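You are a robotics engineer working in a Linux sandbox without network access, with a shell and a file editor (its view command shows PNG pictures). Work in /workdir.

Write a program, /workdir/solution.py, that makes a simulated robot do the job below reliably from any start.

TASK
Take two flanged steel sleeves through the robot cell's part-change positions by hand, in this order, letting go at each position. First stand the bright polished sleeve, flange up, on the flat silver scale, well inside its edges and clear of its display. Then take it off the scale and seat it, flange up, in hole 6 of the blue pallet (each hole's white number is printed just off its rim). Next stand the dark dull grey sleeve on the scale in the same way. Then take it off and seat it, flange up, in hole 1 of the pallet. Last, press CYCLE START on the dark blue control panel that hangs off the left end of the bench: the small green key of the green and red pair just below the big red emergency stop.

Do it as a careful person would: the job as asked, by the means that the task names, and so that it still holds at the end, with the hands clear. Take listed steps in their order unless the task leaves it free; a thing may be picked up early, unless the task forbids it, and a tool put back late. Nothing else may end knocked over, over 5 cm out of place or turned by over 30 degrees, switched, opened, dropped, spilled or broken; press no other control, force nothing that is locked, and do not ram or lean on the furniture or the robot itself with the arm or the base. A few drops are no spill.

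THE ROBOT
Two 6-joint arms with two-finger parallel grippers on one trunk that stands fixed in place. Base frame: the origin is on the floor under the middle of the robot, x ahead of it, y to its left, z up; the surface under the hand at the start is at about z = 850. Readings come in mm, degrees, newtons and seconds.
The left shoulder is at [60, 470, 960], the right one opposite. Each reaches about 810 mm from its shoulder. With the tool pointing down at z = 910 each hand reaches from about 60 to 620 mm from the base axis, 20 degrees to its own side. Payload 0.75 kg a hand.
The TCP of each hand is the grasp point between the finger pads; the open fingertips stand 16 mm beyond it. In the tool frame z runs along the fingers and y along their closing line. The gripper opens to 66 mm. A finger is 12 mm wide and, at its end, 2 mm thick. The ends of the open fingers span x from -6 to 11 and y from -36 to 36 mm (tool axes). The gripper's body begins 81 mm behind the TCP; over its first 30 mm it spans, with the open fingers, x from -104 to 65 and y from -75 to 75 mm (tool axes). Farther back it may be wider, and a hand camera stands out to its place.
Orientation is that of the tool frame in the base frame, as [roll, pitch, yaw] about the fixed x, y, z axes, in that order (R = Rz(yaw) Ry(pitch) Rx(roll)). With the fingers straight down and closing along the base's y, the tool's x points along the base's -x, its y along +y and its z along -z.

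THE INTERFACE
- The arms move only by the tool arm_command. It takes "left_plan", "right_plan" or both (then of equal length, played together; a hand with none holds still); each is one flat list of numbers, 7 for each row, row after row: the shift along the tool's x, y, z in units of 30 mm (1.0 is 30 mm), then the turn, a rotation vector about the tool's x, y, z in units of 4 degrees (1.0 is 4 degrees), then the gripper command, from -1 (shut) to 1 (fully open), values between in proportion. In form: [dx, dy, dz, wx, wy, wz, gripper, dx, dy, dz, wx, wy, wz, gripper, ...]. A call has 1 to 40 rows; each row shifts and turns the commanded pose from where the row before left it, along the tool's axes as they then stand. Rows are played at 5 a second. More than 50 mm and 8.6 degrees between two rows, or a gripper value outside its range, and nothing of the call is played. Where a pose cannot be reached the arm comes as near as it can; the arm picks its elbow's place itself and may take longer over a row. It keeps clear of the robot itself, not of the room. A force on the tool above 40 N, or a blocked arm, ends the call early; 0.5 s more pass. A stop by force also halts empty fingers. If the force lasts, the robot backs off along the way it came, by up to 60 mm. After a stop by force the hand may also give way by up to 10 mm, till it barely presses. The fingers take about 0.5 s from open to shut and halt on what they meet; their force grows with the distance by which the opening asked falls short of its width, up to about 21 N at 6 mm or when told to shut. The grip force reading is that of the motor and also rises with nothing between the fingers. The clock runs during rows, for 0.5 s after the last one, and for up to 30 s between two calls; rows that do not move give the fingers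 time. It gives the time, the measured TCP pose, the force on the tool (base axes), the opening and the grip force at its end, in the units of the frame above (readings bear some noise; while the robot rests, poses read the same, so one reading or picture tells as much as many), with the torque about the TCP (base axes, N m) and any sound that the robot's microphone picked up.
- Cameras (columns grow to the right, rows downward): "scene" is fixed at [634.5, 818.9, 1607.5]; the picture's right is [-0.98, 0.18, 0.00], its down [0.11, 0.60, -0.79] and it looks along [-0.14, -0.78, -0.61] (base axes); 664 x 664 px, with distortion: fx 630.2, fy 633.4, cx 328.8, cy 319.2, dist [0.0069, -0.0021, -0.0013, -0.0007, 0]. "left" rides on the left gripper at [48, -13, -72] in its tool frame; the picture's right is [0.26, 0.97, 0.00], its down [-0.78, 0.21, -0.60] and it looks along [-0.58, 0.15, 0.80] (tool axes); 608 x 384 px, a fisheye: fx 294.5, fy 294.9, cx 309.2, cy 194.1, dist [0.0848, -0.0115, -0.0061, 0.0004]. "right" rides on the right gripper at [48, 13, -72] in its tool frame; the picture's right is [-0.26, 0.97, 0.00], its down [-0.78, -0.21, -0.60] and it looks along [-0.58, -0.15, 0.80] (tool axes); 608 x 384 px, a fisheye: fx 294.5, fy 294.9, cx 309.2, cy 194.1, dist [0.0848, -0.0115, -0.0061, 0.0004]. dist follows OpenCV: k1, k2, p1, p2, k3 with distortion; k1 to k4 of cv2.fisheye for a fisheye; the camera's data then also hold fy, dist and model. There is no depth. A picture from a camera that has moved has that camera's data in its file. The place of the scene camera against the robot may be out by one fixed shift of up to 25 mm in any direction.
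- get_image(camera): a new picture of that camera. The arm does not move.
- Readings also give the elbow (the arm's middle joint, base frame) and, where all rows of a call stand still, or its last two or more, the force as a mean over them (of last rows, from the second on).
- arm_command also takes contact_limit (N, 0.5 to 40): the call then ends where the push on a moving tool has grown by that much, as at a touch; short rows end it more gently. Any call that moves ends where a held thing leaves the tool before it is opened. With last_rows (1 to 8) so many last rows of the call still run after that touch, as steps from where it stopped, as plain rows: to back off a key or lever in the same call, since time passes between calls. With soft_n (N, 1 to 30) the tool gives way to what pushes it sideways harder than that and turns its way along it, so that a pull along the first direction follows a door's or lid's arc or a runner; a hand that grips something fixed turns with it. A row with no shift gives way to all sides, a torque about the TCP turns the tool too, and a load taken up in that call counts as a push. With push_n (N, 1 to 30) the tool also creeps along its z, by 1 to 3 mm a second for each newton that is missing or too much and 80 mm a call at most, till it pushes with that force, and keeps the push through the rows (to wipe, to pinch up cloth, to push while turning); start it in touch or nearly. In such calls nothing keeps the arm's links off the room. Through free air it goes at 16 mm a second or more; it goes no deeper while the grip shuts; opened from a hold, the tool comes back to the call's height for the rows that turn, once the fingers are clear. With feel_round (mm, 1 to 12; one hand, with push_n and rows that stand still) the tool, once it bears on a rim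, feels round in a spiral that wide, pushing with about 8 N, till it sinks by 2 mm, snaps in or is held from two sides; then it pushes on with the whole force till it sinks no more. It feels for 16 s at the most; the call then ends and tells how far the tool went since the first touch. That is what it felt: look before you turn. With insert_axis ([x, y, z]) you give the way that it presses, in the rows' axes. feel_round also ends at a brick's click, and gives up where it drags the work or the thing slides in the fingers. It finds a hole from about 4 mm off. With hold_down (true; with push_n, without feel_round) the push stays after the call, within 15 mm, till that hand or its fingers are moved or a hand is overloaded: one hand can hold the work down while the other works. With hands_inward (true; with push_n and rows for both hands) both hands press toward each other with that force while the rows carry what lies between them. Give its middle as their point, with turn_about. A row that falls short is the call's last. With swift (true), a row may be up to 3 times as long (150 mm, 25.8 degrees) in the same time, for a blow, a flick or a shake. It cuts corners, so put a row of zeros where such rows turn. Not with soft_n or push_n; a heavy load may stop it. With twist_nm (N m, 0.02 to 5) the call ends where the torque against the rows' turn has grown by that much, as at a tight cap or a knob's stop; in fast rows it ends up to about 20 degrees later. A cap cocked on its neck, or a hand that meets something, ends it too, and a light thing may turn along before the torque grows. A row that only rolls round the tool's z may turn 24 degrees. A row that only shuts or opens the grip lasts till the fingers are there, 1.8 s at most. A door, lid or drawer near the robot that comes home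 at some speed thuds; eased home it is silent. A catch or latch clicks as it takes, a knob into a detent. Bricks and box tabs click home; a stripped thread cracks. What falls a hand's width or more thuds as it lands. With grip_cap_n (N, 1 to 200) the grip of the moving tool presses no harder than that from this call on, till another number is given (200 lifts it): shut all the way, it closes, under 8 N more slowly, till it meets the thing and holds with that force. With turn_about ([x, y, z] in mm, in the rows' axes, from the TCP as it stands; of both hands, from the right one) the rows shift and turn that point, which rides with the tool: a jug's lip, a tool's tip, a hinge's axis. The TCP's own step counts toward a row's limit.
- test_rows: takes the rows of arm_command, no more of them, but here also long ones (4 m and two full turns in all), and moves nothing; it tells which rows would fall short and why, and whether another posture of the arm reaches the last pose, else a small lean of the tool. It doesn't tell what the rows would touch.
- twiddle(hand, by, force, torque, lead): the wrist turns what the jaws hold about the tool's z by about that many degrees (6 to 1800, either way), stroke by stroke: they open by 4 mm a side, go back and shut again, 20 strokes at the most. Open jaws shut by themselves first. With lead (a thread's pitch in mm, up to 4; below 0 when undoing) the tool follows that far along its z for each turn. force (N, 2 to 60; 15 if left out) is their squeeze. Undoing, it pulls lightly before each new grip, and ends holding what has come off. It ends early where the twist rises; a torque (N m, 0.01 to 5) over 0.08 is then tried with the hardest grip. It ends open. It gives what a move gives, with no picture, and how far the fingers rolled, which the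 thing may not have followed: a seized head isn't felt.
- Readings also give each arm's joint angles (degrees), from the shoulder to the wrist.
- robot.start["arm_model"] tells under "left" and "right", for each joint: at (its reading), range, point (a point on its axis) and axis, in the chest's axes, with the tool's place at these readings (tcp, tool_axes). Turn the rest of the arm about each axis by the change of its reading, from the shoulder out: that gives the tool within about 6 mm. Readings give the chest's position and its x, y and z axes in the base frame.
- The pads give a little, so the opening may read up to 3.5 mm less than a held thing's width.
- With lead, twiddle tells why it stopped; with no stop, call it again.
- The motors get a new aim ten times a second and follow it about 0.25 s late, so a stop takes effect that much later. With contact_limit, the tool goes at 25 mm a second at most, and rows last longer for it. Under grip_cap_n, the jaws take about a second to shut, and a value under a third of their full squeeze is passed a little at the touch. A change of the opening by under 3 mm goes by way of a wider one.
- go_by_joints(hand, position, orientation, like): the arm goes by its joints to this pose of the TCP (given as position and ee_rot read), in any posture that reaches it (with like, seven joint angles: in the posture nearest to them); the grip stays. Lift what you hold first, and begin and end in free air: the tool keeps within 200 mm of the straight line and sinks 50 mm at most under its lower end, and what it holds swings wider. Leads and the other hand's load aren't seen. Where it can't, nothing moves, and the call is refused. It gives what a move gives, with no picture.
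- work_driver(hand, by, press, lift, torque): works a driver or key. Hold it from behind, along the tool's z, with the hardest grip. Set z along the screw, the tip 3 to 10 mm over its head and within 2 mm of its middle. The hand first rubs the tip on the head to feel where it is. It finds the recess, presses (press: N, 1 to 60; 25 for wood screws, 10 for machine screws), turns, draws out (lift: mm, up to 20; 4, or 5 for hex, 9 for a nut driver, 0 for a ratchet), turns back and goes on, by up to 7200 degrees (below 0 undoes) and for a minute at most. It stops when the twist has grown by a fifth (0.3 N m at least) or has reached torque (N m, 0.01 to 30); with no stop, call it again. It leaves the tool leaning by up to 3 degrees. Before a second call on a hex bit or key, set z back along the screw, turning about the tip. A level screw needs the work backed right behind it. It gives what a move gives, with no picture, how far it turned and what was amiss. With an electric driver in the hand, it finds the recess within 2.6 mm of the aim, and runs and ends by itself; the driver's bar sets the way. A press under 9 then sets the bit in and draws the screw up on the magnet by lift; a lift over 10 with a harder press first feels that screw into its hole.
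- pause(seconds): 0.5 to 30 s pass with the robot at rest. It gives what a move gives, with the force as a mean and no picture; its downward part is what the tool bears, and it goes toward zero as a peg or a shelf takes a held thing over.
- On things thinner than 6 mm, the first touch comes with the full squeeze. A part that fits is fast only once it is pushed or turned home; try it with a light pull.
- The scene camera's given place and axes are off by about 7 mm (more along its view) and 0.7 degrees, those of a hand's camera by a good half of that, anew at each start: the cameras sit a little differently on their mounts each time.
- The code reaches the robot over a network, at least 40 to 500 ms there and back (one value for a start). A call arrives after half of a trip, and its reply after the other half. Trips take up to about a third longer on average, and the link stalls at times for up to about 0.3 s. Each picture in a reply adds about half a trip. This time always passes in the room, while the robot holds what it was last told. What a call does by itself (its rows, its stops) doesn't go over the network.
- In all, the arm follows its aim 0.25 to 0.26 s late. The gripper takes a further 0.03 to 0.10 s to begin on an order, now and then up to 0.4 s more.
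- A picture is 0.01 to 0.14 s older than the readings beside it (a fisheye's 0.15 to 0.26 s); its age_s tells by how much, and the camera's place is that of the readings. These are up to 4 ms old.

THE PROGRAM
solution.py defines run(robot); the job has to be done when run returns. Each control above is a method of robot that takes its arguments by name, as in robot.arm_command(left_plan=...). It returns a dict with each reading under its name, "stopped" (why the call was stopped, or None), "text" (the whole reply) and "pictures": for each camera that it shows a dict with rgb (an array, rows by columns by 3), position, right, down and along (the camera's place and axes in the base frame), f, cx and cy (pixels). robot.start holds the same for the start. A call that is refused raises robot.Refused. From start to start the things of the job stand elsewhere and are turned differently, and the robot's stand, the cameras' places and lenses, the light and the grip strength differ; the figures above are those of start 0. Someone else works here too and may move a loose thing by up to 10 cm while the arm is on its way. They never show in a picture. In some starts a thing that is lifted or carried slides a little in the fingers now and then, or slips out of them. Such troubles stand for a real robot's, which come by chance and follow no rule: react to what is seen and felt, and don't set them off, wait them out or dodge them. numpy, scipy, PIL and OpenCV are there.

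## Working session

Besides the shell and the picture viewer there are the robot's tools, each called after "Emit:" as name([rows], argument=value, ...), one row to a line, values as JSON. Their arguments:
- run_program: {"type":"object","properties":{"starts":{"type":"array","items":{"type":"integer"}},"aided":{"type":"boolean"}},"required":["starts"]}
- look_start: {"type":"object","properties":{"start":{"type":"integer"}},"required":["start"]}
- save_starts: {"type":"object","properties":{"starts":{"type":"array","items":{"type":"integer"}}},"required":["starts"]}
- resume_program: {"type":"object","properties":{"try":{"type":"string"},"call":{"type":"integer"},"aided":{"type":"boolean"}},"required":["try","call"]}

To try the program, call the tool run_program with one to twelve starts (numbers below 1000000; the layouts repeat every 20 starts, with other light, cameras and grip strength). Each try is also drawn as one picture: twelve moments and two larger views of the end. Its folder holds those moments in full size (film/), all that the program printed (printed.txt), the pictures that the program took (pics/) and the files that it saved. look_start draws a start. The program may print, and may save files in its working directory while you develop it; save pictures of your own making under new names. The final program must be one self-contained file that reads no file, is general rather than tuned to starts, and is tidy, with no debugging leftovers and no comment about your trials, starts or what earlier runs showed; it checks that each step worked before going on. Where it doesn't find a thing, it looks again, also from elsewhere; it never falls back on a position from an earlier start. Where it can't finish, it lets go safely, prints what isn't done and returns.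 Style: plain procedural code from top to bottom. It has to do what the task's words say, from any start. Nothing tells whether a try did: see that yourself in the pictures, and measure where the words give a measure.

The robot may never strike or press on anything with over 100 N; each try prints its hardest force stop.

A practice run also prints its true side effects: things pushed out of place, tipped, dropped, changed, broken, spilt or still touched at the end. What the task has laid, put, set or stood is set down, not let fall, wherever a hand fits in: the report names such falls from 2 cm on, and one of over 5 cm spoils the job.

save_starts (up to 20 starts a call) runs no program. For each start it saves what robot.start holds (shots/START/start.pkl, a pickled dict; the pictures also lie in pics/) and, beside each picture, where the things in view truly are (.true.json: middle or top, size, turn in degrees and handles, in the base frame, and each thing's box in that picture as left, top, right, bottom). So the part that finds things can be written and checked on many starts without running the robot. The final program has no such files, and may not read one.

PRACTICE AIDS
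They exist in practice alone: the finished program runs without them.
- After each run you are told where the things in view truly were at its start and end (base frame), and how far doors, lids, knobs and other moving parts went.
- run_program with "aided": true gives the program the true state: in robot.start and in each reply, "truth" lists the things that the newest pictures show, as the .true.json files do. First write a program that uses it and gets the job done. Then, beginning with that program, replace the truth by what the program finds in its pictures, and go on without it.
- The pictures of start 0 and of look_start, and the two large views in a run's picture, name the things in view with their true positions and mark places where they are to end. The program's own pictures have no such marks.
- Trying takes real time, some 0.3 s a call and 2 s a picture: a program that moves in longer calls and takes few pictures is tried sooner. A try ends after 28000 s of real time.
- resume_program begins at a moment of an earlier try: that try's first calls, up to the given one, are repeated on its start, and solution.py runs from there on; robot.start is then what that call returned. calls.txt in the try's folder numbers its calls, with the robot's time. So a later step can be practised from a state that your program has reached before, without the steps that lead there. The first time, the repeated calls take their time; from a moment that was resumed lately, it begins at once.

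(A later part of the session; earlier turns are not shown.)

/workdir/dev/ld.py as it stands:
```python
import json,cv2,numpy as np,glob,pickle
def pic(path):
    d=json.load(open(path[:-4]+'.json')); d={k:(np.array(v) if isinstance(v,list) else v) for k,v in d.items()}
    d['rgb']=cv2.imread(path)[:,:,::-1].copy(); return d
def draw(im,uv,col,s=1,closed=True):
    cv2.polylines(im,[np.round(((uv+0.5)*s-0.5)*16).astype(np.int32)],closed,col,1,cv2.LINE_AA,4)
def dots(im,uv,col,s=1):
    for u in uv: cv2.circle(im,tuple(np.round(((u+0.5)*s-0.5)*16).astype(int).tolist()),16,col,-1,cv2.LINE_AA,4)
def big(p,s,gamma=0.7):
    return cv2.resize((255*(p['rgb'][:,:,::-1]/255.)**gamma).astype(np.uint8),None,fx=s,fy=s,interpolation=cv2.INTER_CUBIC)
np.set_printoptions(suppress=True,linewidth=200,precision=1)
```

```bash
cd /workdir && sed -n 400,760p dev/job.py; cat dev/exp7.py
```

```text
    sag, droop = (arm["aim_p"][2] - arm["p"][2]) * UP, arm["R"].T @ arm["twist"] @ arm["aim_R"]
    return not steer(arm, [(p + sag, arm["twist"].T @ R @ droop) for p, R in poses], speed) and holding(arm)


def carry(cell, arm, name, spot):
    """Lifts the sleeve over what lies on its way and takes it to above spot. Tells whether it got there."""
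    for attempt in range(3):
        way = np.linspace(arm["p"], spot, 30) * LEVEL
        tops = [spot * LEVEL + (cell["pallet"]["p"][2] + CLEARANCE + SLEEVE_HEIGHT) * UP]
        for other in others(cell, name):
            near = way[np.linalg.norm(way - other * LEVEL, axis=1) < 72]
            if len(near):
                tops.insert(0, near[-1] + (other[2] + CLEARANCE + SLEEVE_HEIGHT) * UP)
        poses = [carrying_pose(arm, top) for top in tops]
        if lift(arm, poses[0][0][2] - arm["p"][2]) and carry_to(arm, poses, 14.0 - 4 * attempt):
            dbg("carried", arm["p"], "lag", arm["p"] - arm["aim_p"], arm["opening"], "reach", np.linalg.norm(wrist_now(arm)))  # DBG
            return True
    return False


def sight_place(cell, arm, name, place, spread=8):
    """Looks at the held sleeve and at the place below it. Tells whether both were seen."""
    view = look(arm)
    top, axes = held_pose(arm, view)
    seen = (view["p"] - top) @ axes[:, 2] > 6 and sight_held(arm, view)
    hide_sleeve(view, *held_pose(arm, view))
    for other in others(cell, name):
        hide_sleeve(view, other, np.eye(3))
    return align(cell, arm, view, place, spread=spread) and seen


def set_down(cell, arm, name, place, spot):
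    """Stands or seats the held sleeve at spot. Tells whether it has got there."""
    depth = HOLE_DEPTH if place in HOLES else 0.0
    hovers = ((20, 1.0), (9, 1.0), (7, 0.8)) if depth else ((12, 2.0),)
    for _ in range(4):
        for gap, exactness in hovers:
            if not holding(arm) or not (sight_place(cell, arm, name, place) or place == "pallet"):
                return False
            settle(arm, *carrying_pose(arm, spot + (depth + gap) * UP), exactness, 4.0, tries=6)
        short = lower(arm, *carrying_pose(arm, spot))
        dbg("short", short)  # DBG
        if abs(short) < (7 if depth else 11) and holding(arm):
            cell["sleeves"][name], cell["set_at"][name] = spot, place
            return True
        lift(arm, depth + CLEARANCE - short)
    return False


def nearest_rest(cell, arm, name):
    return min(spots_at(cell, name, "pallet"), key=lambda spot: np.linalg.norm(spot[0] - arm["shoulder"]) + 8 * spot[1])[0]


def move_sleeve(cell, name, goals):
    """One move of a sleeve toward the first of its goals. Tells whether it ended where it was meant to."""
    hand, tilt, spot, place = plan_move(cell, name, goals)
    arm = use(cell, hand)
    nearer = slid_nearer(cell, arm, name)
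    if nearer is not None:
        spot, place = nearer, "bench"
    if not grasp(cell, arm, name, tilt):
        return False
    cell["set_at"][name] = None
    if place == "bench":
        placed = slide(cell, arm, name, spot)
    else:
        placed = carry(cell, arm, name, spot) and set_down(cell, arm, name, place, spot)
    if not holding(arm):
        cell["sleeves"][name] = arm["p"]
    elif not placed:
        cell["mishaps"].append((hand, place))
        rest = nearest_rest(cell, arm, name)
        dbg("PUT BACK", rest)  # DBG
        if not (carry(cell, arm, name, rest) and set_down(cell, arm, name, "pallet", rest)):
            lower(arm, arm["p"], arm["R"], 150.0)
    nudge(arm, 4 * UP)
    let_go(arm)
    placed = placed and sight_sleeve(cell, arm, name, 14)
    dbg("NOW", name, placed, cell["sleeves"][name], place_of(cell, cell["sleeves"][name]))  # DBG
    return placed and place_of(cell, cell["sleeves"][name]) == place


# A sleeve on its side rests on its flange and its foot: the lean of its axis, and the height of its top's middle.
LYING_TILT, LYING_HEIGHT = 76.0, 31.0
# The fingertips, the fingers' backs and the front of the gripper's body, in the tool's frame.
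HAND_CORNERS = np.array([[x, side * y, z] for side in (1, -1) for x, y, z in
                         ((4, 36, 16), (16, 48, -20), (65, 75, -81), (-104, 75, -81))])
# Under this grip the sleeve's weight turns it between the pads, but does not draw it out of them.
SWINGING_GRIP = 6


def ground_under(cell, points):
    """The height of the bench, the scale or the pallet at each point."""
    heights = np.full(len(points), bench_height(cell))
    for thing, half in ((cell["scale"], SCALE_HALF), (cell["pallet"], PALLET_HALF)):
        heights[(np.abs((points - thing["p"]) @ thing["R"])[:, :2] < half + 5).all(1)] = thing["p"][2]
    return heights


def look_for_lying(cell, name):
    """Searches the work area, from where the sleeve was lost, for a sleeve on its side."""
    shifts = np.mgrid[-24:24:4, -24:24:4, 0:1].reshape(3, -1).T
    axes = [turn(heading * UP) @ turn([0, LYING_TILT, 0]) for heading in range(0, 360, 12)]
    lost = cell["sleeves"][name] * LEVEL + (bench_height(cell) + 40) * UP
    spots = sorted((WORK_CENTRE + [x, y, 40] for x, y in SEARCH_SPOTS), key=lambda spot: np.linalg.norm(spot - lost))
    for place in [lost] + spots:
        view = look_at(arm_for(cell, place), place, 190, 5.0)
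        for other in others(cell, name):
            hide_sleeve(view, other, np.eye(3))
        tiles = [(place + tile + shifts) * LEVEL for tile in np.mgrid[-144:145:48, -144:145:48, 0:1].reshape(3, -1).T]
        tiles = [tile + np.outer(ground_under(cell, tile) + LYING_HEIGHT, UP) for tile in tiles]
        lying = find_sleeve(view, [(tile, R) for tile in tiles for R in axes])
        if lying is not None:
            return lying
    raise Unfinished(f"the {name} sleeve was not found, standing or lying")


def picking_axes(lying, end, tilt, roll):
    """The fingers close across a lying sleeve, lean by tilt toward its flange (end 1) or foot (-1) and are rolled about it."""
    axis = lying["R"][:, 2]
    return turn(roll * axis) @ tool_axes(heading_of(end * axis), tilt)


def picking_cost(cell, arm, name, lying, posture):
    R = picking_axes(lying, *posture)
    p = grasp_pose(lying["p"], R, lying["R"][:, 2])
    corners = HAND_CORNERS @ R.T + p
    gaps = [corners[:, 2] - ground_under(cell, corners)]
    for other in others(cell, name):
        gaps.append(np.maximum(np.linalg.norm((corners - other) * LEVEL, axis=1) - FLANGE_RADIUS, corners[:, 2] - other[2]))
    reach = np.linalg.norm(wrist_of(arm, p + 50 * UP, R))
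    swing = np.linalg.norm(turn_of(R @ leaning(arm, p, 0).T))
    if reach > ARM_LIMIT or swing > 115:
        return np.inf
    cost = 0.2 * swing + 0.3 * posture[1] + 0.5 * abs(posture[2]) + 4 * max(6 - np.min(gaps), 0)
    return cost + max(reach - LOADED_REACH, 0) + 30 * cell["mishaps"].count((arm["hand"], "lying"))


def grasp_lying(arm, lying, posture):
    """Takes hold of a lying sleeve by its flange. Tells whether it is held."""
    R = picking_axes(lying, *posture)
    go_over(arm, grasp_pose(lying["p"], R, lying["R"][:, 2]) + R @ [25, 0, -100], R)
    for spread, offset in ((28, [12, 0, -52]), (8, [0, 0, -32]), (4, [0, 0, 0])):
        shifts = np.mgrid[-spread:spread + 1:4, -spread:spread + 1:4, 0:1].reshape(3, -1).T
        guesses = [(lying["p"] + shifts + rise * spread * UP, turn(swing * spread * UP) @ lying["R"])
                   for rise in (-0.4, 0, 0.4) for swing in (-0.3, 0, 0.3)]
        seen = find_sleeve(look(arm), guesses)
        if seen is None and spread > 4:
            return False
        lying = seen or lying
        R = picking_axes(lying, *posture)
        settle(arm, grasp_pose(lying["p"], R, lying["R"][:, 2]) + R @ offset, R, 1.0 + spread / 10, 1.5 + spread / 5)
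    return close_on(arm, lying["p"], lying["R"], R)


def swing_down(arm, p):
    """Lets the sleeve swing down in a loosened grip, at p. Tells whether it was then seen hanging below the fingers."""
    R = leaning(arm, p, max(12.0, tilt_to_reach(arm, p, LOADED_LIMIT)))
    if not carry_to(arm, [(0.8 * arm["p"] * LEVEL + p * [0.2, 0.2, 1], R), (p, R)], 12.0):
        return False
    for newtons in (14, 9, SWINGING_GRIP):
        cap_grip(arm, newtons)
    carry_to(arm, [(p, leaning(arm, p, MOST_TILT))], 8.0)
    cap_grip(arm, 200)
    view = look(arm)
    middle = arm["held"][0] - FLANGE_THICKNESS / 2 * arm["held"][1][:, 2]
    fits = []
    for angle in range(0, 76, 5):
        for sunk in (0, 4):
            axes = view["tool_R"] @ turn([0, angle + 180, 0])
            top = view["tool_p"] + view["tool_R"] @ middle + FLANGE_THICKNESS / 2 * axes[:, 2] - sunk * UP
            fits.append(fit_sleeve(view, top, axes, (4, 4, 4, 4, 4, 4)))
    fit = max(fits, key=lambda f: f["share"] * f["seen"])
    arm["held"] = view["tool_R"].T @ (fit["p"] - view["tool_p"]), view["tool_R"].T @ fit["R"]
    dbg("EVENT swung", np.degrees(np.arctan2(-arm["held"][1][0, 2], -arm["held"][1][2, 2])), fs(fit), arm["held"][0], arm["held"][1][:, 2] * 100)  # DBG
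    return holding(arm) and well_seen(fit, 0.45, 60)


def stand_up(cell, name):
    """Picks up a sleeve that has fallen over and stands it on the pallet."""
    lying = look_for_lying(cell, name)
    cell["sleeves"][name] = lying["p"]
    postures = [(end, tilt, roll) for end in (1, -1) for tilt in range(0, 51, 5) for roll in range(-24, 25, 6)]
    cost, hand, posture = min((picking_cost(cell, arm, name, lying, posture), hand, posture)
                              for hand, arm in cell["arms"].items() for posture in postures)
    dbg("EVENT lying", hand, posture, cost, lying["p"], heading_of(lying["R"][:, 2]))  # DBG
    if np.isinf(cost):
        raise Unfinished(f"the {name} sleeve has fallen out of reach")
    arm = use(cell, hand)
    cell["mishaps"].append((hand, "lying"))
    if grasp_lying(arm, lying, posture):
        rest, stood = nearest_rest(cell, arm, name), False
        if lift(arm, 50) and swing_down(arm, rest + 40 * UP) and carry_to(arm, [carrying_pose(arm, rest + 40 * UP)], 10.0):
            sight_place(cell, arm, name, "pallet", 32)
            settle(arm, *carrying_pose(arm, rest + 25 * UP), 3.0, 6.0)
            stood = set_down(cell, arm, name, "pallet", rest)
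        if not stood:
            lower(arm, arm["p"], arm["R"], 150.0)
            cell["sleeves"][name] = arm["p"]
        dbg("EVENT stood", stood)  # DBG
        nudge(arm, 4 * UP)
        let_go(arm)


def survey(cell):
    """Finds the pallet, the scale and both sleeves, and stands up a sleeve that has fallen over."""
    for _ in range(5):
        for arm in cell["arms"].values():
            park(arm)
        overview, before = scene_view(cell), cell["scene_shift"]
        survey_pallet(cell, overview)
        overview["p"] = overview["p"] + cell["scene_shift"] - before
        standing = name_sleeves(cell, standing_sleeves(cell, overview))
        if len(standing) == 2:
            cell["sleeves"] = standing
            return
        if standing and cell["sleeves"]:
            cell["sleeves"].update(standing)
            stand_up(cell, next(name for name in SEATS if name not in standing))
    raise Unfinished("the sleeves were not both found standing")


def bring(cell, name, goals):
    for _ in range(10):
        if place_of(cell, cell["sleeves"][name]) == cell["set_at"].get(name) == goals[0]:
            return
        if not move_sleeve(cell, name, goals):
            survey(cell)
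    raise Unfinished(f"the {name} sleeve did not get to its place")


def check_seats(cell):
    """Looks whether both sleeves still sit in their holes, and seats again one that does not."""
    for _ in range(3):
        arm, seated = use(cell, "left"), []
        for name, hole in SEATS.items():
            hover(arm, cell["sleeves"][name], 80, 15.0)
            seated.append(sight_sleeve(cell, arm, name, 22) and place_of(cell, cell["sleeves"][name]) == hole)
        if all(seated):
            return
        survey(cell)
        for name, hole in SEATS.items():
            bring(cell, name, (hole,))
    raise Unfinished("the sleeves were not both seen in their holes")


FINGERTIP = np.array([4.0, 0.0, 15.5])


def look_for_key(arm):
    set_grip(arm, 1.0)
    for side, height, heading in ((-50, 130, -12), (-130, 130, -25), (0, 130, 10), (-50, 200, -12), (-50, 70, -12)):
        swing_to(arm, arm["shoulder"] + [450, side, height], tool_axes(heading, 88))
        key = find_key(look(arm))
        dbg("key", fs(key))  # DBG
        if well_seen(key, 0.7, 70):
            return key
    raise Unfinished("the CYCLE START key was not found")


def pressing_axes(arm, key):
    """Fingers square to the panel, or turned from that toward the arm's own line as far as the reach demands."""
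    square = tool_axes(heading_of(key["R"][:, 0]), 90)
    line = key["p"] - arm["shoulder"]
    swing = turn_of(tool_axes(heading_of(line), 90 + np.degrees(np.arcsin(unit(line)[2]))) @ square.T)
    for part in np.linspace(0, 1, 11):
        R = turn(part * swing) @ square
        if np.linalg.norm(wrist_of(arm, key["p"] - R @ FINGERTIP, arm["twist"].T @ R)) < EASY_REACH:
            break
    return R


def sight_key(arm, key):
    """The key's pose, seen anew from close by, or None."""
    view = look(arm)
    starts = [key["p"]] + [p for p, _ in key_pairs(view) if np.linalg.norm(p - key["p"]) < 40]
    fit = max((fit_key(view, p, key["R"], close=True) for p in starts), key=lambda f: f["share"] * f["seen"])
    dbg("   key", fs(fit), "off", fit["p"] - key["p"])  # DBG
    red, green, _ = sample(view["rgb"], project(view, upright_ring(fit["p"], 1, 12)[0])).mean(0)
    return dict(p=fit["p"], R=key["R"]) if well_seen(fit, 0.6, 40) and green > red else None


def advance(arm, goal, R, step):
    """Takes the tool along its fingers as far as goal, steering onto the line through it, and ends early at a click.

    Steady steps keep each joint turning one way, so that its friction does not make the tool hunt."""
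    for _ in range(25):
        off = (goal - arm["p"]) @ R
        dbg("    advance", off, "lag", (arm["p"] - arm["aim_p"]) @ R, arm["force"] @ R)  # DBG
        if off[2] < 1:
            return True
        if nudge(arm, R @ [*np.clip(0.7 * off[:2], -2 * step, 2 * step), step], 0.5 * turn_to(arm, R)) or arm["clicked"]:
            break
    return False


def press_key(arm, key):
    """One approach to the key with the shut fingers. Tells whether it clicked."""
    R = pressing_axes(arm, key)
    arm["grip"] = -1.0
    travel(arm, [(key["p"] - R @ (FINGERTIP + [0, 0, gap]) + rise * UP, R) for gap, rise in ((170, 15), (120, 0))])
    for gap, step in ((70, 12.0), (32, 7.0), (7, 4.0)):
        key = sight_key(arm, key)
        if key is None or not advance(arm, key["p"] - R @ (FINGERTIP + [0, 0, gap]), R, step):
            return False
    if np.hypot(*((key["p"] - arm["p"]) @ R - FINGERTIP)[:2]) > 4.5:
        return False
    advance(arm, key["p"] - R @ (FINGERTIP - [0, 0, 7]), R, 1.6)
    clicked = arm["clicked"]
    if clicked:
        nudge(arm, 0.8 * R[:, 2])
    return clicked


def press_cycle_start(cell):
    arm = use(cell, "left")
    park(arm)
    for _ in range(5):
        clicked = press_key(arm, look_for_key(arm))
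        dbg("clicked", clicked)  # DBG
        nudge(arm, -25 * arm["R"][:, 2])
        nudge(arm, -110 * arm["R"][:, 2], speed=15.0)
        if clicked:
            return
    raise Unfinished("CYCLE START did not click")


def clear_hands(cell):
    """Sets down whatever is still held and takes both hands away from the work."""
    for arm in cell["arms"].values():
        try:
            if arm["held"] is not None and holding(arm):
                lower(arm, arm["p"], arm["R"], 150.0)
            if arm["held"] is not None:
                let_go(arm)
            park(arm)
        except cell["robot"].Refused as reason:
            print(f"The {arm['hand']} hand could not be taken away: {reason}")


def run(robot):
    cell = dict(robot=robot, arms={hand: make_arm(robot, hand) for hand in SIDE}, scene_shift=np.zeros(3),
                sleeves={}, set_at={}, mishaps=[])
    to_do = [step for name, hole in SEATS.items()
             for step in (f"stand the {name} sleeve on the scale", f"seat the {name} sleeve in hole {hole}")]
    to_do += ["check both seats", "press CYCLE START"]
    try:
        survey(cell)
        for name, hole in SEATS.items():
            for goals in (("scale", hole), (hole,)):
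                bring(cell, name, goals)
                to_do.pop(0)
        for step in (check_seats, press_cycle_start):
            step(cell)
            to_do.pop(0)
    except (Unfinished, robot.Refused) as reason:
        print(f"Stopped, because {reason}. Not done: {'; '.join(to_do)}.")
    clear_hands(cell)


def run(robot):
    cell = dict(robot=robot, arms={hand: make_arm(robot, hand) for hand in SIDE}, scene_shift=np.zeros(3), sleeves={}, mishaps=[], set_at={})
    survey(cell)
    rng = np.random.default_rng(int(abs(robot.start["pictures"]["scene"]["position"][0]) * 10))
    def truth(s):
        r = robot.get_image(camera="scene")
        t = [(t["name"][0], t["centre"], t["tilt"]) for t in r["truth"] if "sleeve" in t["name"]]
        print(s, t); dbg("EVENT truth", s, t)
    for attempt in range(4):
        name = "polished" if attempt % 2 == 0 or np.linalg.norm((cell["sleeves"]["dull"] - cell["arms"]["left"]["shoulder"]) * LEVEL) > 620 else "dull"
        arm = use(cell, "left")
        if not grasp(cell, arm, name, max(25.0, tilt_to_reach(arm, cell["sleeves"][name], LOADED_REACH))):
            survey(cell); continue
        while True:
            off = rng.uniform(-50, 95), rng.uniform(-125, 70)
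            spot = cell["pallet"]["p"] + [*off, 62]
            if np.linalg.norm((spot - arm["shoulder"]) * LEVEL) < 600 and all(np.linalg.norm((spot - o) * LEVEL) > 100 for o in others(cell, name)):
                break
        carry(cell, arm, name, spot)
        a = rng.uniform(0, 6.28)
        nudge(arm, -6 * UP, 14 * np.array([np.cos(a), np.sin(a), 0]), 14.0)
        set_grip(arm, 1.0); arm["held"] = None
        cell["sleeves"][name] = arm["p"]
        nudge(arm, 50 * UP, speed=15.0)
        park(arm); truth("dropped")
        cell["mishaps"] = []
        try:
            survey(cell)
        except Unfinished as e:
            print(e); truth("failed"); break
        truth("after")
    clear_hands(cell)
```

```bash
cd /workdir && ls runs | tail -20; cat dev/rv.py dev/lie.py dev/ln.sh; ls runs/021_start76* ; grep -n "EVENT\|sleeve \|STOPPED" runs/021_start76*/log.txt | cut -c1-220
```

```text
017_start47
017_start50
017_start51
018_start51
018_start53
018_start55
018_start56
018_start57
018_start58
018_start59
018_start9
019_start56
019_start59
019_start76
020_start56
020_start59
021_start73
021_start76
021_start79
021_start84
import sys,glob,pickle; sys.path.insert(0,'/workdir/dev')
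from ld import *; from sheet import sheet
def load(path='/workdir/solution.py'):
    g={}; exec(open(path).read().replace('open("log.txt", "w")','open("/dev/null", "w")'),g); return g
def looks(d):
    L=pickle.load(open(d+'/looks.pkl','rb')); F=[f for f in sorted(glob.glob(d+'/pics/*.png')) if 'scene' not in f and '000_' not in f]
    assert len(L)==len(F),(len(L),len(F)); return list(zip(L,F))
def view(g,d,n):
    l,f=looks(d)[n]; v=g['hand_view'](l['hand'],pic(f),l['mount'],l['opening'],l['twist'],l['shift']); v['file']=f; v['held']=l['held']; return v
if __name__=='__main__':
    sheet([looks(a.split(':')[0])[int(a.split(':')[1])][1] for a in sys.argv[1:]],'/workdir/dev/z.png',2)
import sys,pickle; sys.path.insert(0,'/workdir/dev')
from rv import *
import numpy as np, cv2
np.set_printoptions(precision=1,suppress=True,linewidth=200)
def samples(g):
    out=[]
    for s in (24,29,33,36):
        for i,d in enumerate(pickle.load(open('/workdir/runs/016_start%d/drops.pkl'%s,'rb'))):
            v=g['hand_view'](d['hand'],d['pic'],d['mount'],d['opening'],d['twist'],d['shift'])
            out.append((('%d:%d'%(s,i)),v,d))
    return out
if __name__=='__main__':
    g=load(); tiles=[]
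    for n,v,d in samples(g):
        t=[t for t in d['truth'] if t['name'].startswith(d['name'])]
        if t and t[0]['tilt']>10:
            print(n,d['name'],d['hand'],np.array(t[0]['centre']),t[0]['tilt'],t[0]['yaw'],d['pallet']['p'])
            u=g['project'](v,np.array(t[0]['centre'])); k=v['f']/np.linalg.norm(v['p']-t[0]['centre']); h=55*k
            M=np.array([[140/h,0,140-u[0]*140/h],[0,140/h,140-u[1]*140/h]])
            im=cv2.warpAffine(np.asarray(d['pic']['rgb'],np.uint8),M,(280,280),flags=cv2.INTER_CUBIC); cv2.putText(im,n,(3,14),0,0.5,(255,255,0)); tiles.append(im)
    while len(tiles)%5: tiles.append(tiles[0]*0)
    cv2.imwrite('/workdir/dev/z.png',np.vstack([np.hstack(tiles[i:i+5]) for i in range(0,len(tiles),5)])[...,::-1])
    print(t)
#!/bin/sh
# ln.sh dir from to [drop]
sed -n "$2,$3p" $1/log.txt | sed 's/  */ /g; s/\[ /[/g; s/ \]/]/g' | grep -Ev "${4:-^ settled}" | awk '/\[look/{printf "%s", $2" "; next} {print}' | cut -c1-125
calls.pkl
calls.txt
film
film.png
log.txt
looks.pkl
pics
printed.txt
solution.py
38:EVENT truth dropped [('p', [394.0, 19.0, 896.0], 53), ('d', [495.0, 40.0, 881.0], 0)]
64:   sleeve [227.7 -70.2 874. ] [-115.3    1.8  136.4] sh 0.65 n 210 match 0.935
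65:EVENT lying right (-1, 0, 0) 13.96 [227.7 -70.2 874. ] 178.19
67:   sleeve [206.5 -53.7 898.1] [-122.7   -0.2  131.5] sh 0.24 n 323 match 0.352
92:   sleeve [278.7 -42.8 873.4] [ 57.3  57.5 -74.8] sh 0.62 n 282 match 0.865
94:   sleeve [430.5  24.1 888.4] [-7.6 67.3 11.8] sh 0.49 n 273 match 0.799
96:   sleeve [ 390.2 -227.3  881.8] [-59.8  60.7  75.7] sh 0.71 n 281 match 0.806
98:   sleeve [421.9  24.  914.7] [-5.1 71.3  8.1] sh 0.61 n 179 match 0.977
99:EVENT lying left (1, 10, -24) 27.30 [421.9  24.  914.7] 8.74
101:   sleeve [424.9  24.8 903.9] [-9.3 58.2 17.8] sh 0.59 n 278 match 1.107
104:   sleeve [425.6  29.7 909.1] [-8.5 52.6 24.4] sh 0.78 n 177 match 1.302
107:   sleeve [424.6  29.9 909.8] [-9.4 52.2 24.7] sh 0.73 n 152 match 1.052
124:EVENT swung 2.06 [331.7 135.1 977.2] [-19.5 -53.8 -43.9] sh 0.48 n 208 [ 8.1 -1.4 -4.3] [ -3.6  -8.7 -99.6]
141:EVENT stood True
158:EVENT truth after [('p', [340.0, 130.0, 911.0], 0), ('d', [495.0, 40.0, 881.0], 0)]
197:EVENT truth dropped [('p', [360.0, 148.0, 911.0], 0), ('d', [524.0, 119.0, 881.0], 0)]
213:EVENT truth after [('p', [360.0, 148.0, 911.0], 0), ('d', [524.0, 119.0, 881.0], 0)]
235:EVENT truth dropped [('p', [360.0, 148.0, 911.0], 0), ('d', [413.0, 41.0, 904.0], 76)]
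259:   sleeve [412.4  70.2 907. ] [-65.9  52.2  81.2] sh 0.75 n 325 match 1.102
260:EVENT lying left (-1, 20, 0) 12.94 [412.4  70.2 907. ] 100.14
262:   sleeve [412.6  66.1 914.7] [-67.7  52.4  81. ] sh 0.71 n 263 match 0.515
289:   sleeve [411.7  68.5 907.5] [-63.3  58.1  87. ] sh 0.74 n 323 match 1.116
290:EVENT lying right (1, 45, -18) 35.40 [411.7  68.5 907.5] 99.73
292:   sleeve [404.9  73.2 907.4] [-62.3  57.8  91. ] sh 0.62 n 297 match 1.320
295:   sleeve [406.1  71.6 906.9] [-63.9  56.2  88.5] sh 0.60 n 290 match 1.252
298:   sleeve [406.2  71.6 906.5] [-61.6  60.4  94.7] sh 0.51 n 239 match 1.159
313:STOPPED stopped in row 5 (right hand): the force on the tool passed its limit at 40 N (the reading [374.4  58.  969.4] [-11.3 -21.  -10.3]
337:EVENT stood False
349:EVENT truth failed [('p', [360.0, 148.0, 911.0], 0), ('d', [364.0, 32.0, 903.0], 76)]
```

```bash
cd /workdir && sed -n 318,352p runs/021_start76*/log.txt | cut -c1-200; cat runs/021_start76*/printed.txt | cut -c1-200
```

```text
    lower [-1.4  0.1 10.5] lag [3.1 0.1 5.5] [-1.6 -1.9 -1.5] 54.20
    lower [-1.5 -0.2 14.2] lag [4.1 0.3 5.8] [1.4 2.7 0.9] 54.20
    lower [-0.8  0.1 18.2] lag [4.3 0.1 5.8] [2.8 5.5 1.4] 54.20
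    lower [-0.1 -0.2 22.8] lag [4.1 0.4 5.2] [3.6 5.5 1.6] 54.20
    lower [ 0.5 -0.4 23.4] lag [3.5 0.7 8.6] [-0.7 -2.1  0.6] 54.20
    lower [ 0.3 -1.  28.2] lag [3.7 1.3 7.8] [-2.6 -3.9 -0.1] 54.20
    lower [ 0.3 -0.9 31.4] lag [3.5 1.8 8.6] [1.3 2.8 2.1] 54.20
    lower [ 0.3 -0.9 35.6] lag [3.4 2.3 8.4] [2.  3.  1.2] 54.20
    lower [ 0.2 -1.  38.3] lag [3.3 3.  9.7] [1.1 1.8 1. ] 54.20
    lower [ 0.7 -0.5 43.3] lag [2.7 3.1 8.7] [2.  3.8 1.8] 54.20
    lower [ 0.6 -0.8 46.1] lag [2.3 3.7 9.9] [0.5 1.5 2. ] 54.20
    lower [ 0.2 -1.  49.9] lag [ 2.4  4.4 10.1] [3.7 7.5 4.4] 54.20
    lower [-0.4 -0.9 53.4] lag [ 2.9  4.9 10.6] [-1.9 -0.8  1. ] 54.20
    lower [ 0.3  1.  57.9] lag [ 2.4  3.5 10.1] [-1.9 -1.6  0.8] 54.10
    lower [ 0.2  1.  58. ] lag [ 2.3  2.9 14. ] [-2.6 -2.3  2.9] 54.10
    lower [-0.5  0.4 59.8] lag [ 3.   3.5 16.2] [-2.  -3.4  3.9] 54.10
    lower [-1.1  0.  61.9] lag [ 3.9  3.7 18.1] [-5.5 -8.4  4.2] 54.10
    lower [-1.4 -0.7 61.7] lag [ 4.9  4.4 22.3] [ -8.1 -15.9   4.6] 54.10
    lower [-1.5 -0.8 61.8] lag [ 5.   4.5 26.2] [-3.5 -6.5 11. ] 54.10
EVENT stood False
pallet scene [341.   91.5 877.5] [-0.7 -0.6  0.3] sh 0.77 n 276
  [look 87 right]
pallet right [342.3  92.4 875.7] [ 0.2 -0.5  0.3] sh 0.61 n 257
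  [look 88 right]
pallet right [341.8  92.6 874.9] [ 0.  -0.2  0.2] sh 0.58 n 174
  [look 89 right]
pallet right [341.9  90.5 878.2] [-0.  -0.3  0.3] sh 0.65 n 229
  [look 90 right]
pallet right [340.4  91.6 878. ] [-0.3  0.   0.1] sh 0.68 n 168
  [look 91 right]
pallet right [343.7  92.3 876. ] [ 0.1 -0.8  0.2] sh 0.69 n 264
EVENT truth failed [('p', [360.0, 148.0, 911.0], 0), ('d', [364.0, 32.0, 903.0], 76)]
dropped [('p', [394.0, 19.0, 896.0], 53), ('d', [495.0, 40.0, 881.0], 0)]
after [('p', [340.0, 130.0, 911.0], 0), ('d', [495.0, 40.0, 881.0], 0)]
dropped [('p', [360.0, 148.0, 911.0], 0), ('d', [524.0, 119.0, 881.0], 0)]
after [('p', [360.0, 148.0, 911.0], 0), ('d', [524.0, 119.0, 881.0], 0)]
dropped [('p', [360.0, 148.0, 911.0], 0), ('d', [413.0, 41.0, 904.0], 76)]
the pallet was not found
failed [('p', [360.0, 148.0, 911.0], 0), ('d', [364.0, 32.0, 903.0], 76)]
```

```bash
cd /workdir && sh dev/ln.sh runs/021_start76 100 141 "lower|lift"; echo; sh dev/ln.sh runs/021_start76 258 264; grep -n "EVENT\|sleeve \|STOPPED" runs/021_start84/log.txt | sed 's/  */ /g' | cut -c1-150;  grep -n "EVENT\|sleeve \|STOPPED" runs/021_start73/log.txt | sed 's/  */ /g' | cut -c1-150
```

```text
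33  sleeve [424.9 24.8 903.9] [-9.3 58.2 17.8] sh 0.59 n 278 match 1.107
 settled 2 [-1.7 2.9 -2.] lag [0.4 1.1 4.4]
34  sleeve [425.6 29.7 909.1] [-8.5 52.6 24.4] sh 0.78 n 177 match 1.302
 settled 2 [-0. -1.2 -0.5] lag [-2.8 2.1 4.]
35  sleeve [424.6 29.9 909.8] [-9.4 52.2 24.7] sh 0.73 n 152 match 1.052
 settled 4 [0.9 -0.1 2.2] lag [0.6 1. 4.6]
grasp off [-1.3 -0.9 -1.8] reach 514.83
opening 54.50
36 EVENT swung 2.06 [331.7 135.1 977.2] [-19.5 -53.8 -43.9] sh 0.48 n 208 [8.1 -1.4 -4.3] [-3.6 -8.7 -99.6]
37  held [335.5 134.6 992.3] [-3.5 -1.2 -42.6] sh 0.86 n 229 tool [11.8 -0.6 -7.9]
 align pallet [343.4 89. 879.5] [-0.4 -0.1 1.] sh 1.00 n 147 off [2. -2.3 3.]
 settled 2 [-0.5 0.4 -1.6] lag [-4.5 4.8 -0.4]
38  held [342.1 129.4 964.8] [-0.5 -0.3 -46.6] sh 0.82 n 160 tool [11.9 -0.6 -7.9]
 align pallet [341.6 91.3 875.9] [-0.1 -0.3 0.6] sh 1.00 n 144 off [0.3 0. -0.6]
 settled 2 [-0.6 0.7 -2.5] lag [-2.1 2.3 3.2]
short -0.14
EVENT stood True

69  sleeve [412.4 70.2 907.] [-65.9 52.2 81.2] sh 0.75 n 325 match 1.102
EVENT lying left (-1, 20, 0) 12.94 [412.4 70.2 907.] 100.14
70  sleeve [412.6 66.1 914.7] [-67.7 52.4 81.] sh 0.71 n 263 match 0.515
pallet scene [340.9 91.1 877.9] [-0.6 -0.4 0.3] sh 0.80 n 276
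71 
38:EVENT truth dropped [('p', [389.0, -44.0, 896.0], 60), ('d', [491.0, 14.0, 881.0], 0)]
64: sleeve [402.1 -59. 903.6] [ 37.8 63.8 -48.3] sh 0.42 n 301 match 0.750
66: sleeve [ 233.1 -166.7 877.2] [-119. 5.9 129.8] sh 0.48 n 154 match 0.779
68: sleeve [398.8 -52.5 908.5] [ 33. 60.2 -52.6] sh 0.58 n 188 match 1.024
69:EVENT lying left (1, 40, 0) 20.91 [398.8 -52.5 908.5] -58.51
71: sleeve [396.9 -63.9 910.6] [ 32.3 54.3 -52.2] sh 0.63 n 300 match 1.241
74: sleeve [397. -63.2 911.9] [ 31.9 54.3 -50.4] sh 0.53 n 247 match 1.131
77: sleeve [396.4 -62.5 912.7] [ 32.5 53.2 -48.5] sh 0.60 n 185 match 1.131
93:STOPPED stopped in row 4 (left hand): the force on the tool passed its limit at 40 N (the readings [366.9 -18.1 987.6] [-15.6 24.4 -12.5]
110:EVENT stood False
136: sleeve [381.3 -26.1 901.4] [ 42.6 73.7 -50. ] sh 0.68 n 301 match 1.229
137:EVENT lying right (-1, 40, 6) 30.54 [381.3 -26.1 901.4] -60.57
139: sleeve [380.7 -36.2 897.6] [ 33.6 69.7 -50.8] sh 0.48 n 234 match 0.512
165: sleeve [383. -28.9 902.3] [ 39. 67.7 -52.3] sh 0.48 n 273 match 0.974
166:EVENT lying left (1, 35, 0) 47.55 [383. -28.9 902.3] -60.83
168: sleeve [377.1 -31.6 903.6] [ 42.6 70.5 -52.4] sh 0.54 n 296 match 1.104
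171: sleeve [375.8 -29.7 904.7] [ 43.6 71.5 -51.3] sh 0.63 n 238 match 1.142
174: sleeve [375.3 -28.5 904.9] [ 45.4 72.6 -48.4] sh 0.67 n 189 match 1.232
191:STOPPED stopped in row 12 (left hand): the held thing left the tool; the commanded pose is now the [ 341.5 14.8 1003.3] [-8. 13.9 -4.3]
193:EVENT swung 15.42 [ 338.7 17.8 1003.3] [ -9.3 -15.5 -63.2] sh 0.23 n 145 [ 2.1 -0.6 -2.2] [-26.6 1.5 -96.4]
195:EVENT stood False
212:EVENT truth after [('p', [350.0, -2.0, 911.0], 0), ('d', [491.0, 14.0, 881.0], 0)]
231:EVENT truth dropped [('p', [300.0, -47.0, 896.0], 61), ('d', [491.0, 14.0, 881.0], 0)]
258:EVENT truth after [('p', [300.0, -47.0, 896.0], 61), ('d', [491.0, 14.0, 881.0], 0)]
39:EVENT truth dropped [('p', [369.0, 128.0, 911.0], 0), ('d', [504.0, 81.0, 881.0], 0)]
57:EVENT truth after [('p', [369.0, 128.0, 911.0], 0), ('d', [504.0, 81.0, 881.0], 0)]
79:EVENT truth dropped [('p', [369.0, 129.0, 911.0], 0), ('d', [461.0, 105.0, 874.0], 76)]
99: sleeve [472.6 132.4 878.2] [-44.1 65.3 61.5] sh 0.74 n 220 match 1.376
100:EVENT lying left (-1, 5, -12) 23.10 [472.6 132.4 878.2] 70.26
102: sleeve [470.3 129.4 878.3] [-43.4 66.7 61. ] sh 0.77 n 307 match 0.971
105: sleeve [469.9 129.2 879.3] [-43.6 66.5 60.9] sh 0.84 n 298 match 1.085
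108: sleeve [469.5 129.1 879.9] [-43.4 66.6 61.5] sh 0.78 n 299 match 0.919
127:EVENT swung 49.75 [341.8 33. 977.8] [ -3.7 -10.1 -51.7] sh 0.33 n 245 [-0. -2.5 9.4] [-76.3 -2.8 -64.6]
146:EVENT stood False
178:EVENT truth after [('p', [368.0, 128.0, 911.0], 0), ('d', [354.0, 22.0, 911.0], 0)]
196:EVENT truth dropped [('p', [385.0, 170.0, 898.0], 38), ('d', [354.0, 22.0, 911.0], 0)]
226: sleeve [261.3 29.1 912.3] [-115.1 -2. 137.8] sh 0.58 n 268 match 0.799
228: sleeve [258.1 -7. 895.3] [-116. 0.1 135.5] sh 0.55 n 263 match 0.720
230: sleeve [676.8 137.7 880.1] [ 81.8 65. -77.2] sh 0.68 n 239 match 0.961
231:EVENT lying left (-1, 0, -24) inf [676.8 137.7 880.1] -103.33
232:EVENT truth failed [('p', [385.0, 170.0, 898.0], 38), ('d', [354.0, 22.0, 911.0], 0)]
```

```bash
cd /workdir && sh dev/ln.sh runs/021_start84 231 258; cat runs/018_start5[1-9]/log.txt runs/017_start4*/log.txt | grep "   flange" | python3 -c "
import sys,re,numpy as np
from scipy.spatial.transform import Rotation as R
o=[]
for l in sys.stdin:
    n=[float(x) for x in re.findall(r'-?\d+\.?\d*',l)]
    o.append((np.degrees(np.arccos(R.from_rotvec(n[3:6],degrees=True).as_matrix()[2,2])),n[6],n[7],n[8]))
o=np.array(o); print(len(o)); print(np.percentile(o,[0,5,25,50,75,95,100],axis=0).round(2))
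print(np.sort(o[:,1]+o[:,3])[:12])
"
```

```text
EVENT truth dropped [('p', [300.0, -47.0, 896.0], 61), ('d', [491.0, 14.0, 881.0], 0)]
pallet scene [339.2 -25.9 879.7] [0. 0.2 -0.4] sh 0.89 n 276
57 pallet right [339.2 -25.7 879.8] [-0.2 0.2 -0.5] sh 0.84 n 264
58 scale [351.1 -262.9 868.2] [0.2 -0.5 -0.6] sh 0.95 n 197 match 0.850 display 0.035
twist right [0.6 2.3 -0.2] shift [0. 0. 0.]
59 pallet left [340. -24.8 879.] [0.2 0.3 0.2] sh 0.85 n 247
twist left [-0.4 3.1 1.1] shift [2. 14. -1.2]
 flange [492.4 22. 908.5] [0.2 -0.6 0.] sh 0.84 n 237 rings 0.782 shine -0.384
 flange [296.7 -67.9 916.5] [-3.4 -7.6 0.] sh 0.61 n 239 rings 0.634 shine -0.151
60  flange [491.1 24.3 911.4] [0.8 0.5 -0.2] sh 0.74 n 234 rings 0.823 shine -0.437
61 62 63  flange [490.8 27.6 908.] [1.7 -0.1 -0.] sh 0.74 n 224 rings 0.735 shine -0.292
64 65  flange [491.8 21.2 907.6] [-0. -0.3 -0.2] sh 0.76 n 236 rings 0.728 shine -0.500
 flange [491.2 21.7 908.3] [0.1 -0.3 0.] sh 0.76 n 237 rings 0.558 shine -0.500
66  flange [491.9 20.3 912.5] [0.1 0.1 -0.5] sh 0.82 n 238 rings 0.835 shine -0.466
67  flange [300.5 -80.5 919.] [18.1 -0.7 -1.2] sh 0.59 n 226 rings 0.597 shine -0.017
shines -0.82 -0.17
EVENT truth after [('p', [300.0, -47.0, 896.0], 61), ('d', [491.0, 14.0, 881.0], 0)]
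92
[[  0.     0.61 134.     0.45]
 [  0.28   0.67 222.1    0.55]
 [  0.72   0.74 235.     0.73]
 [  1.07   0.77 237.     0.78]
 [  1.67   0.85 238.     0.81]
 [  2.85   0.91 238.     0.84]
 [  4.56   0.93 239.     0.86]]
[1.228 1.233 1.286 1.304 1.325 1.347 1.348 1.354 1.38  1.397 1.4   1.411]
```

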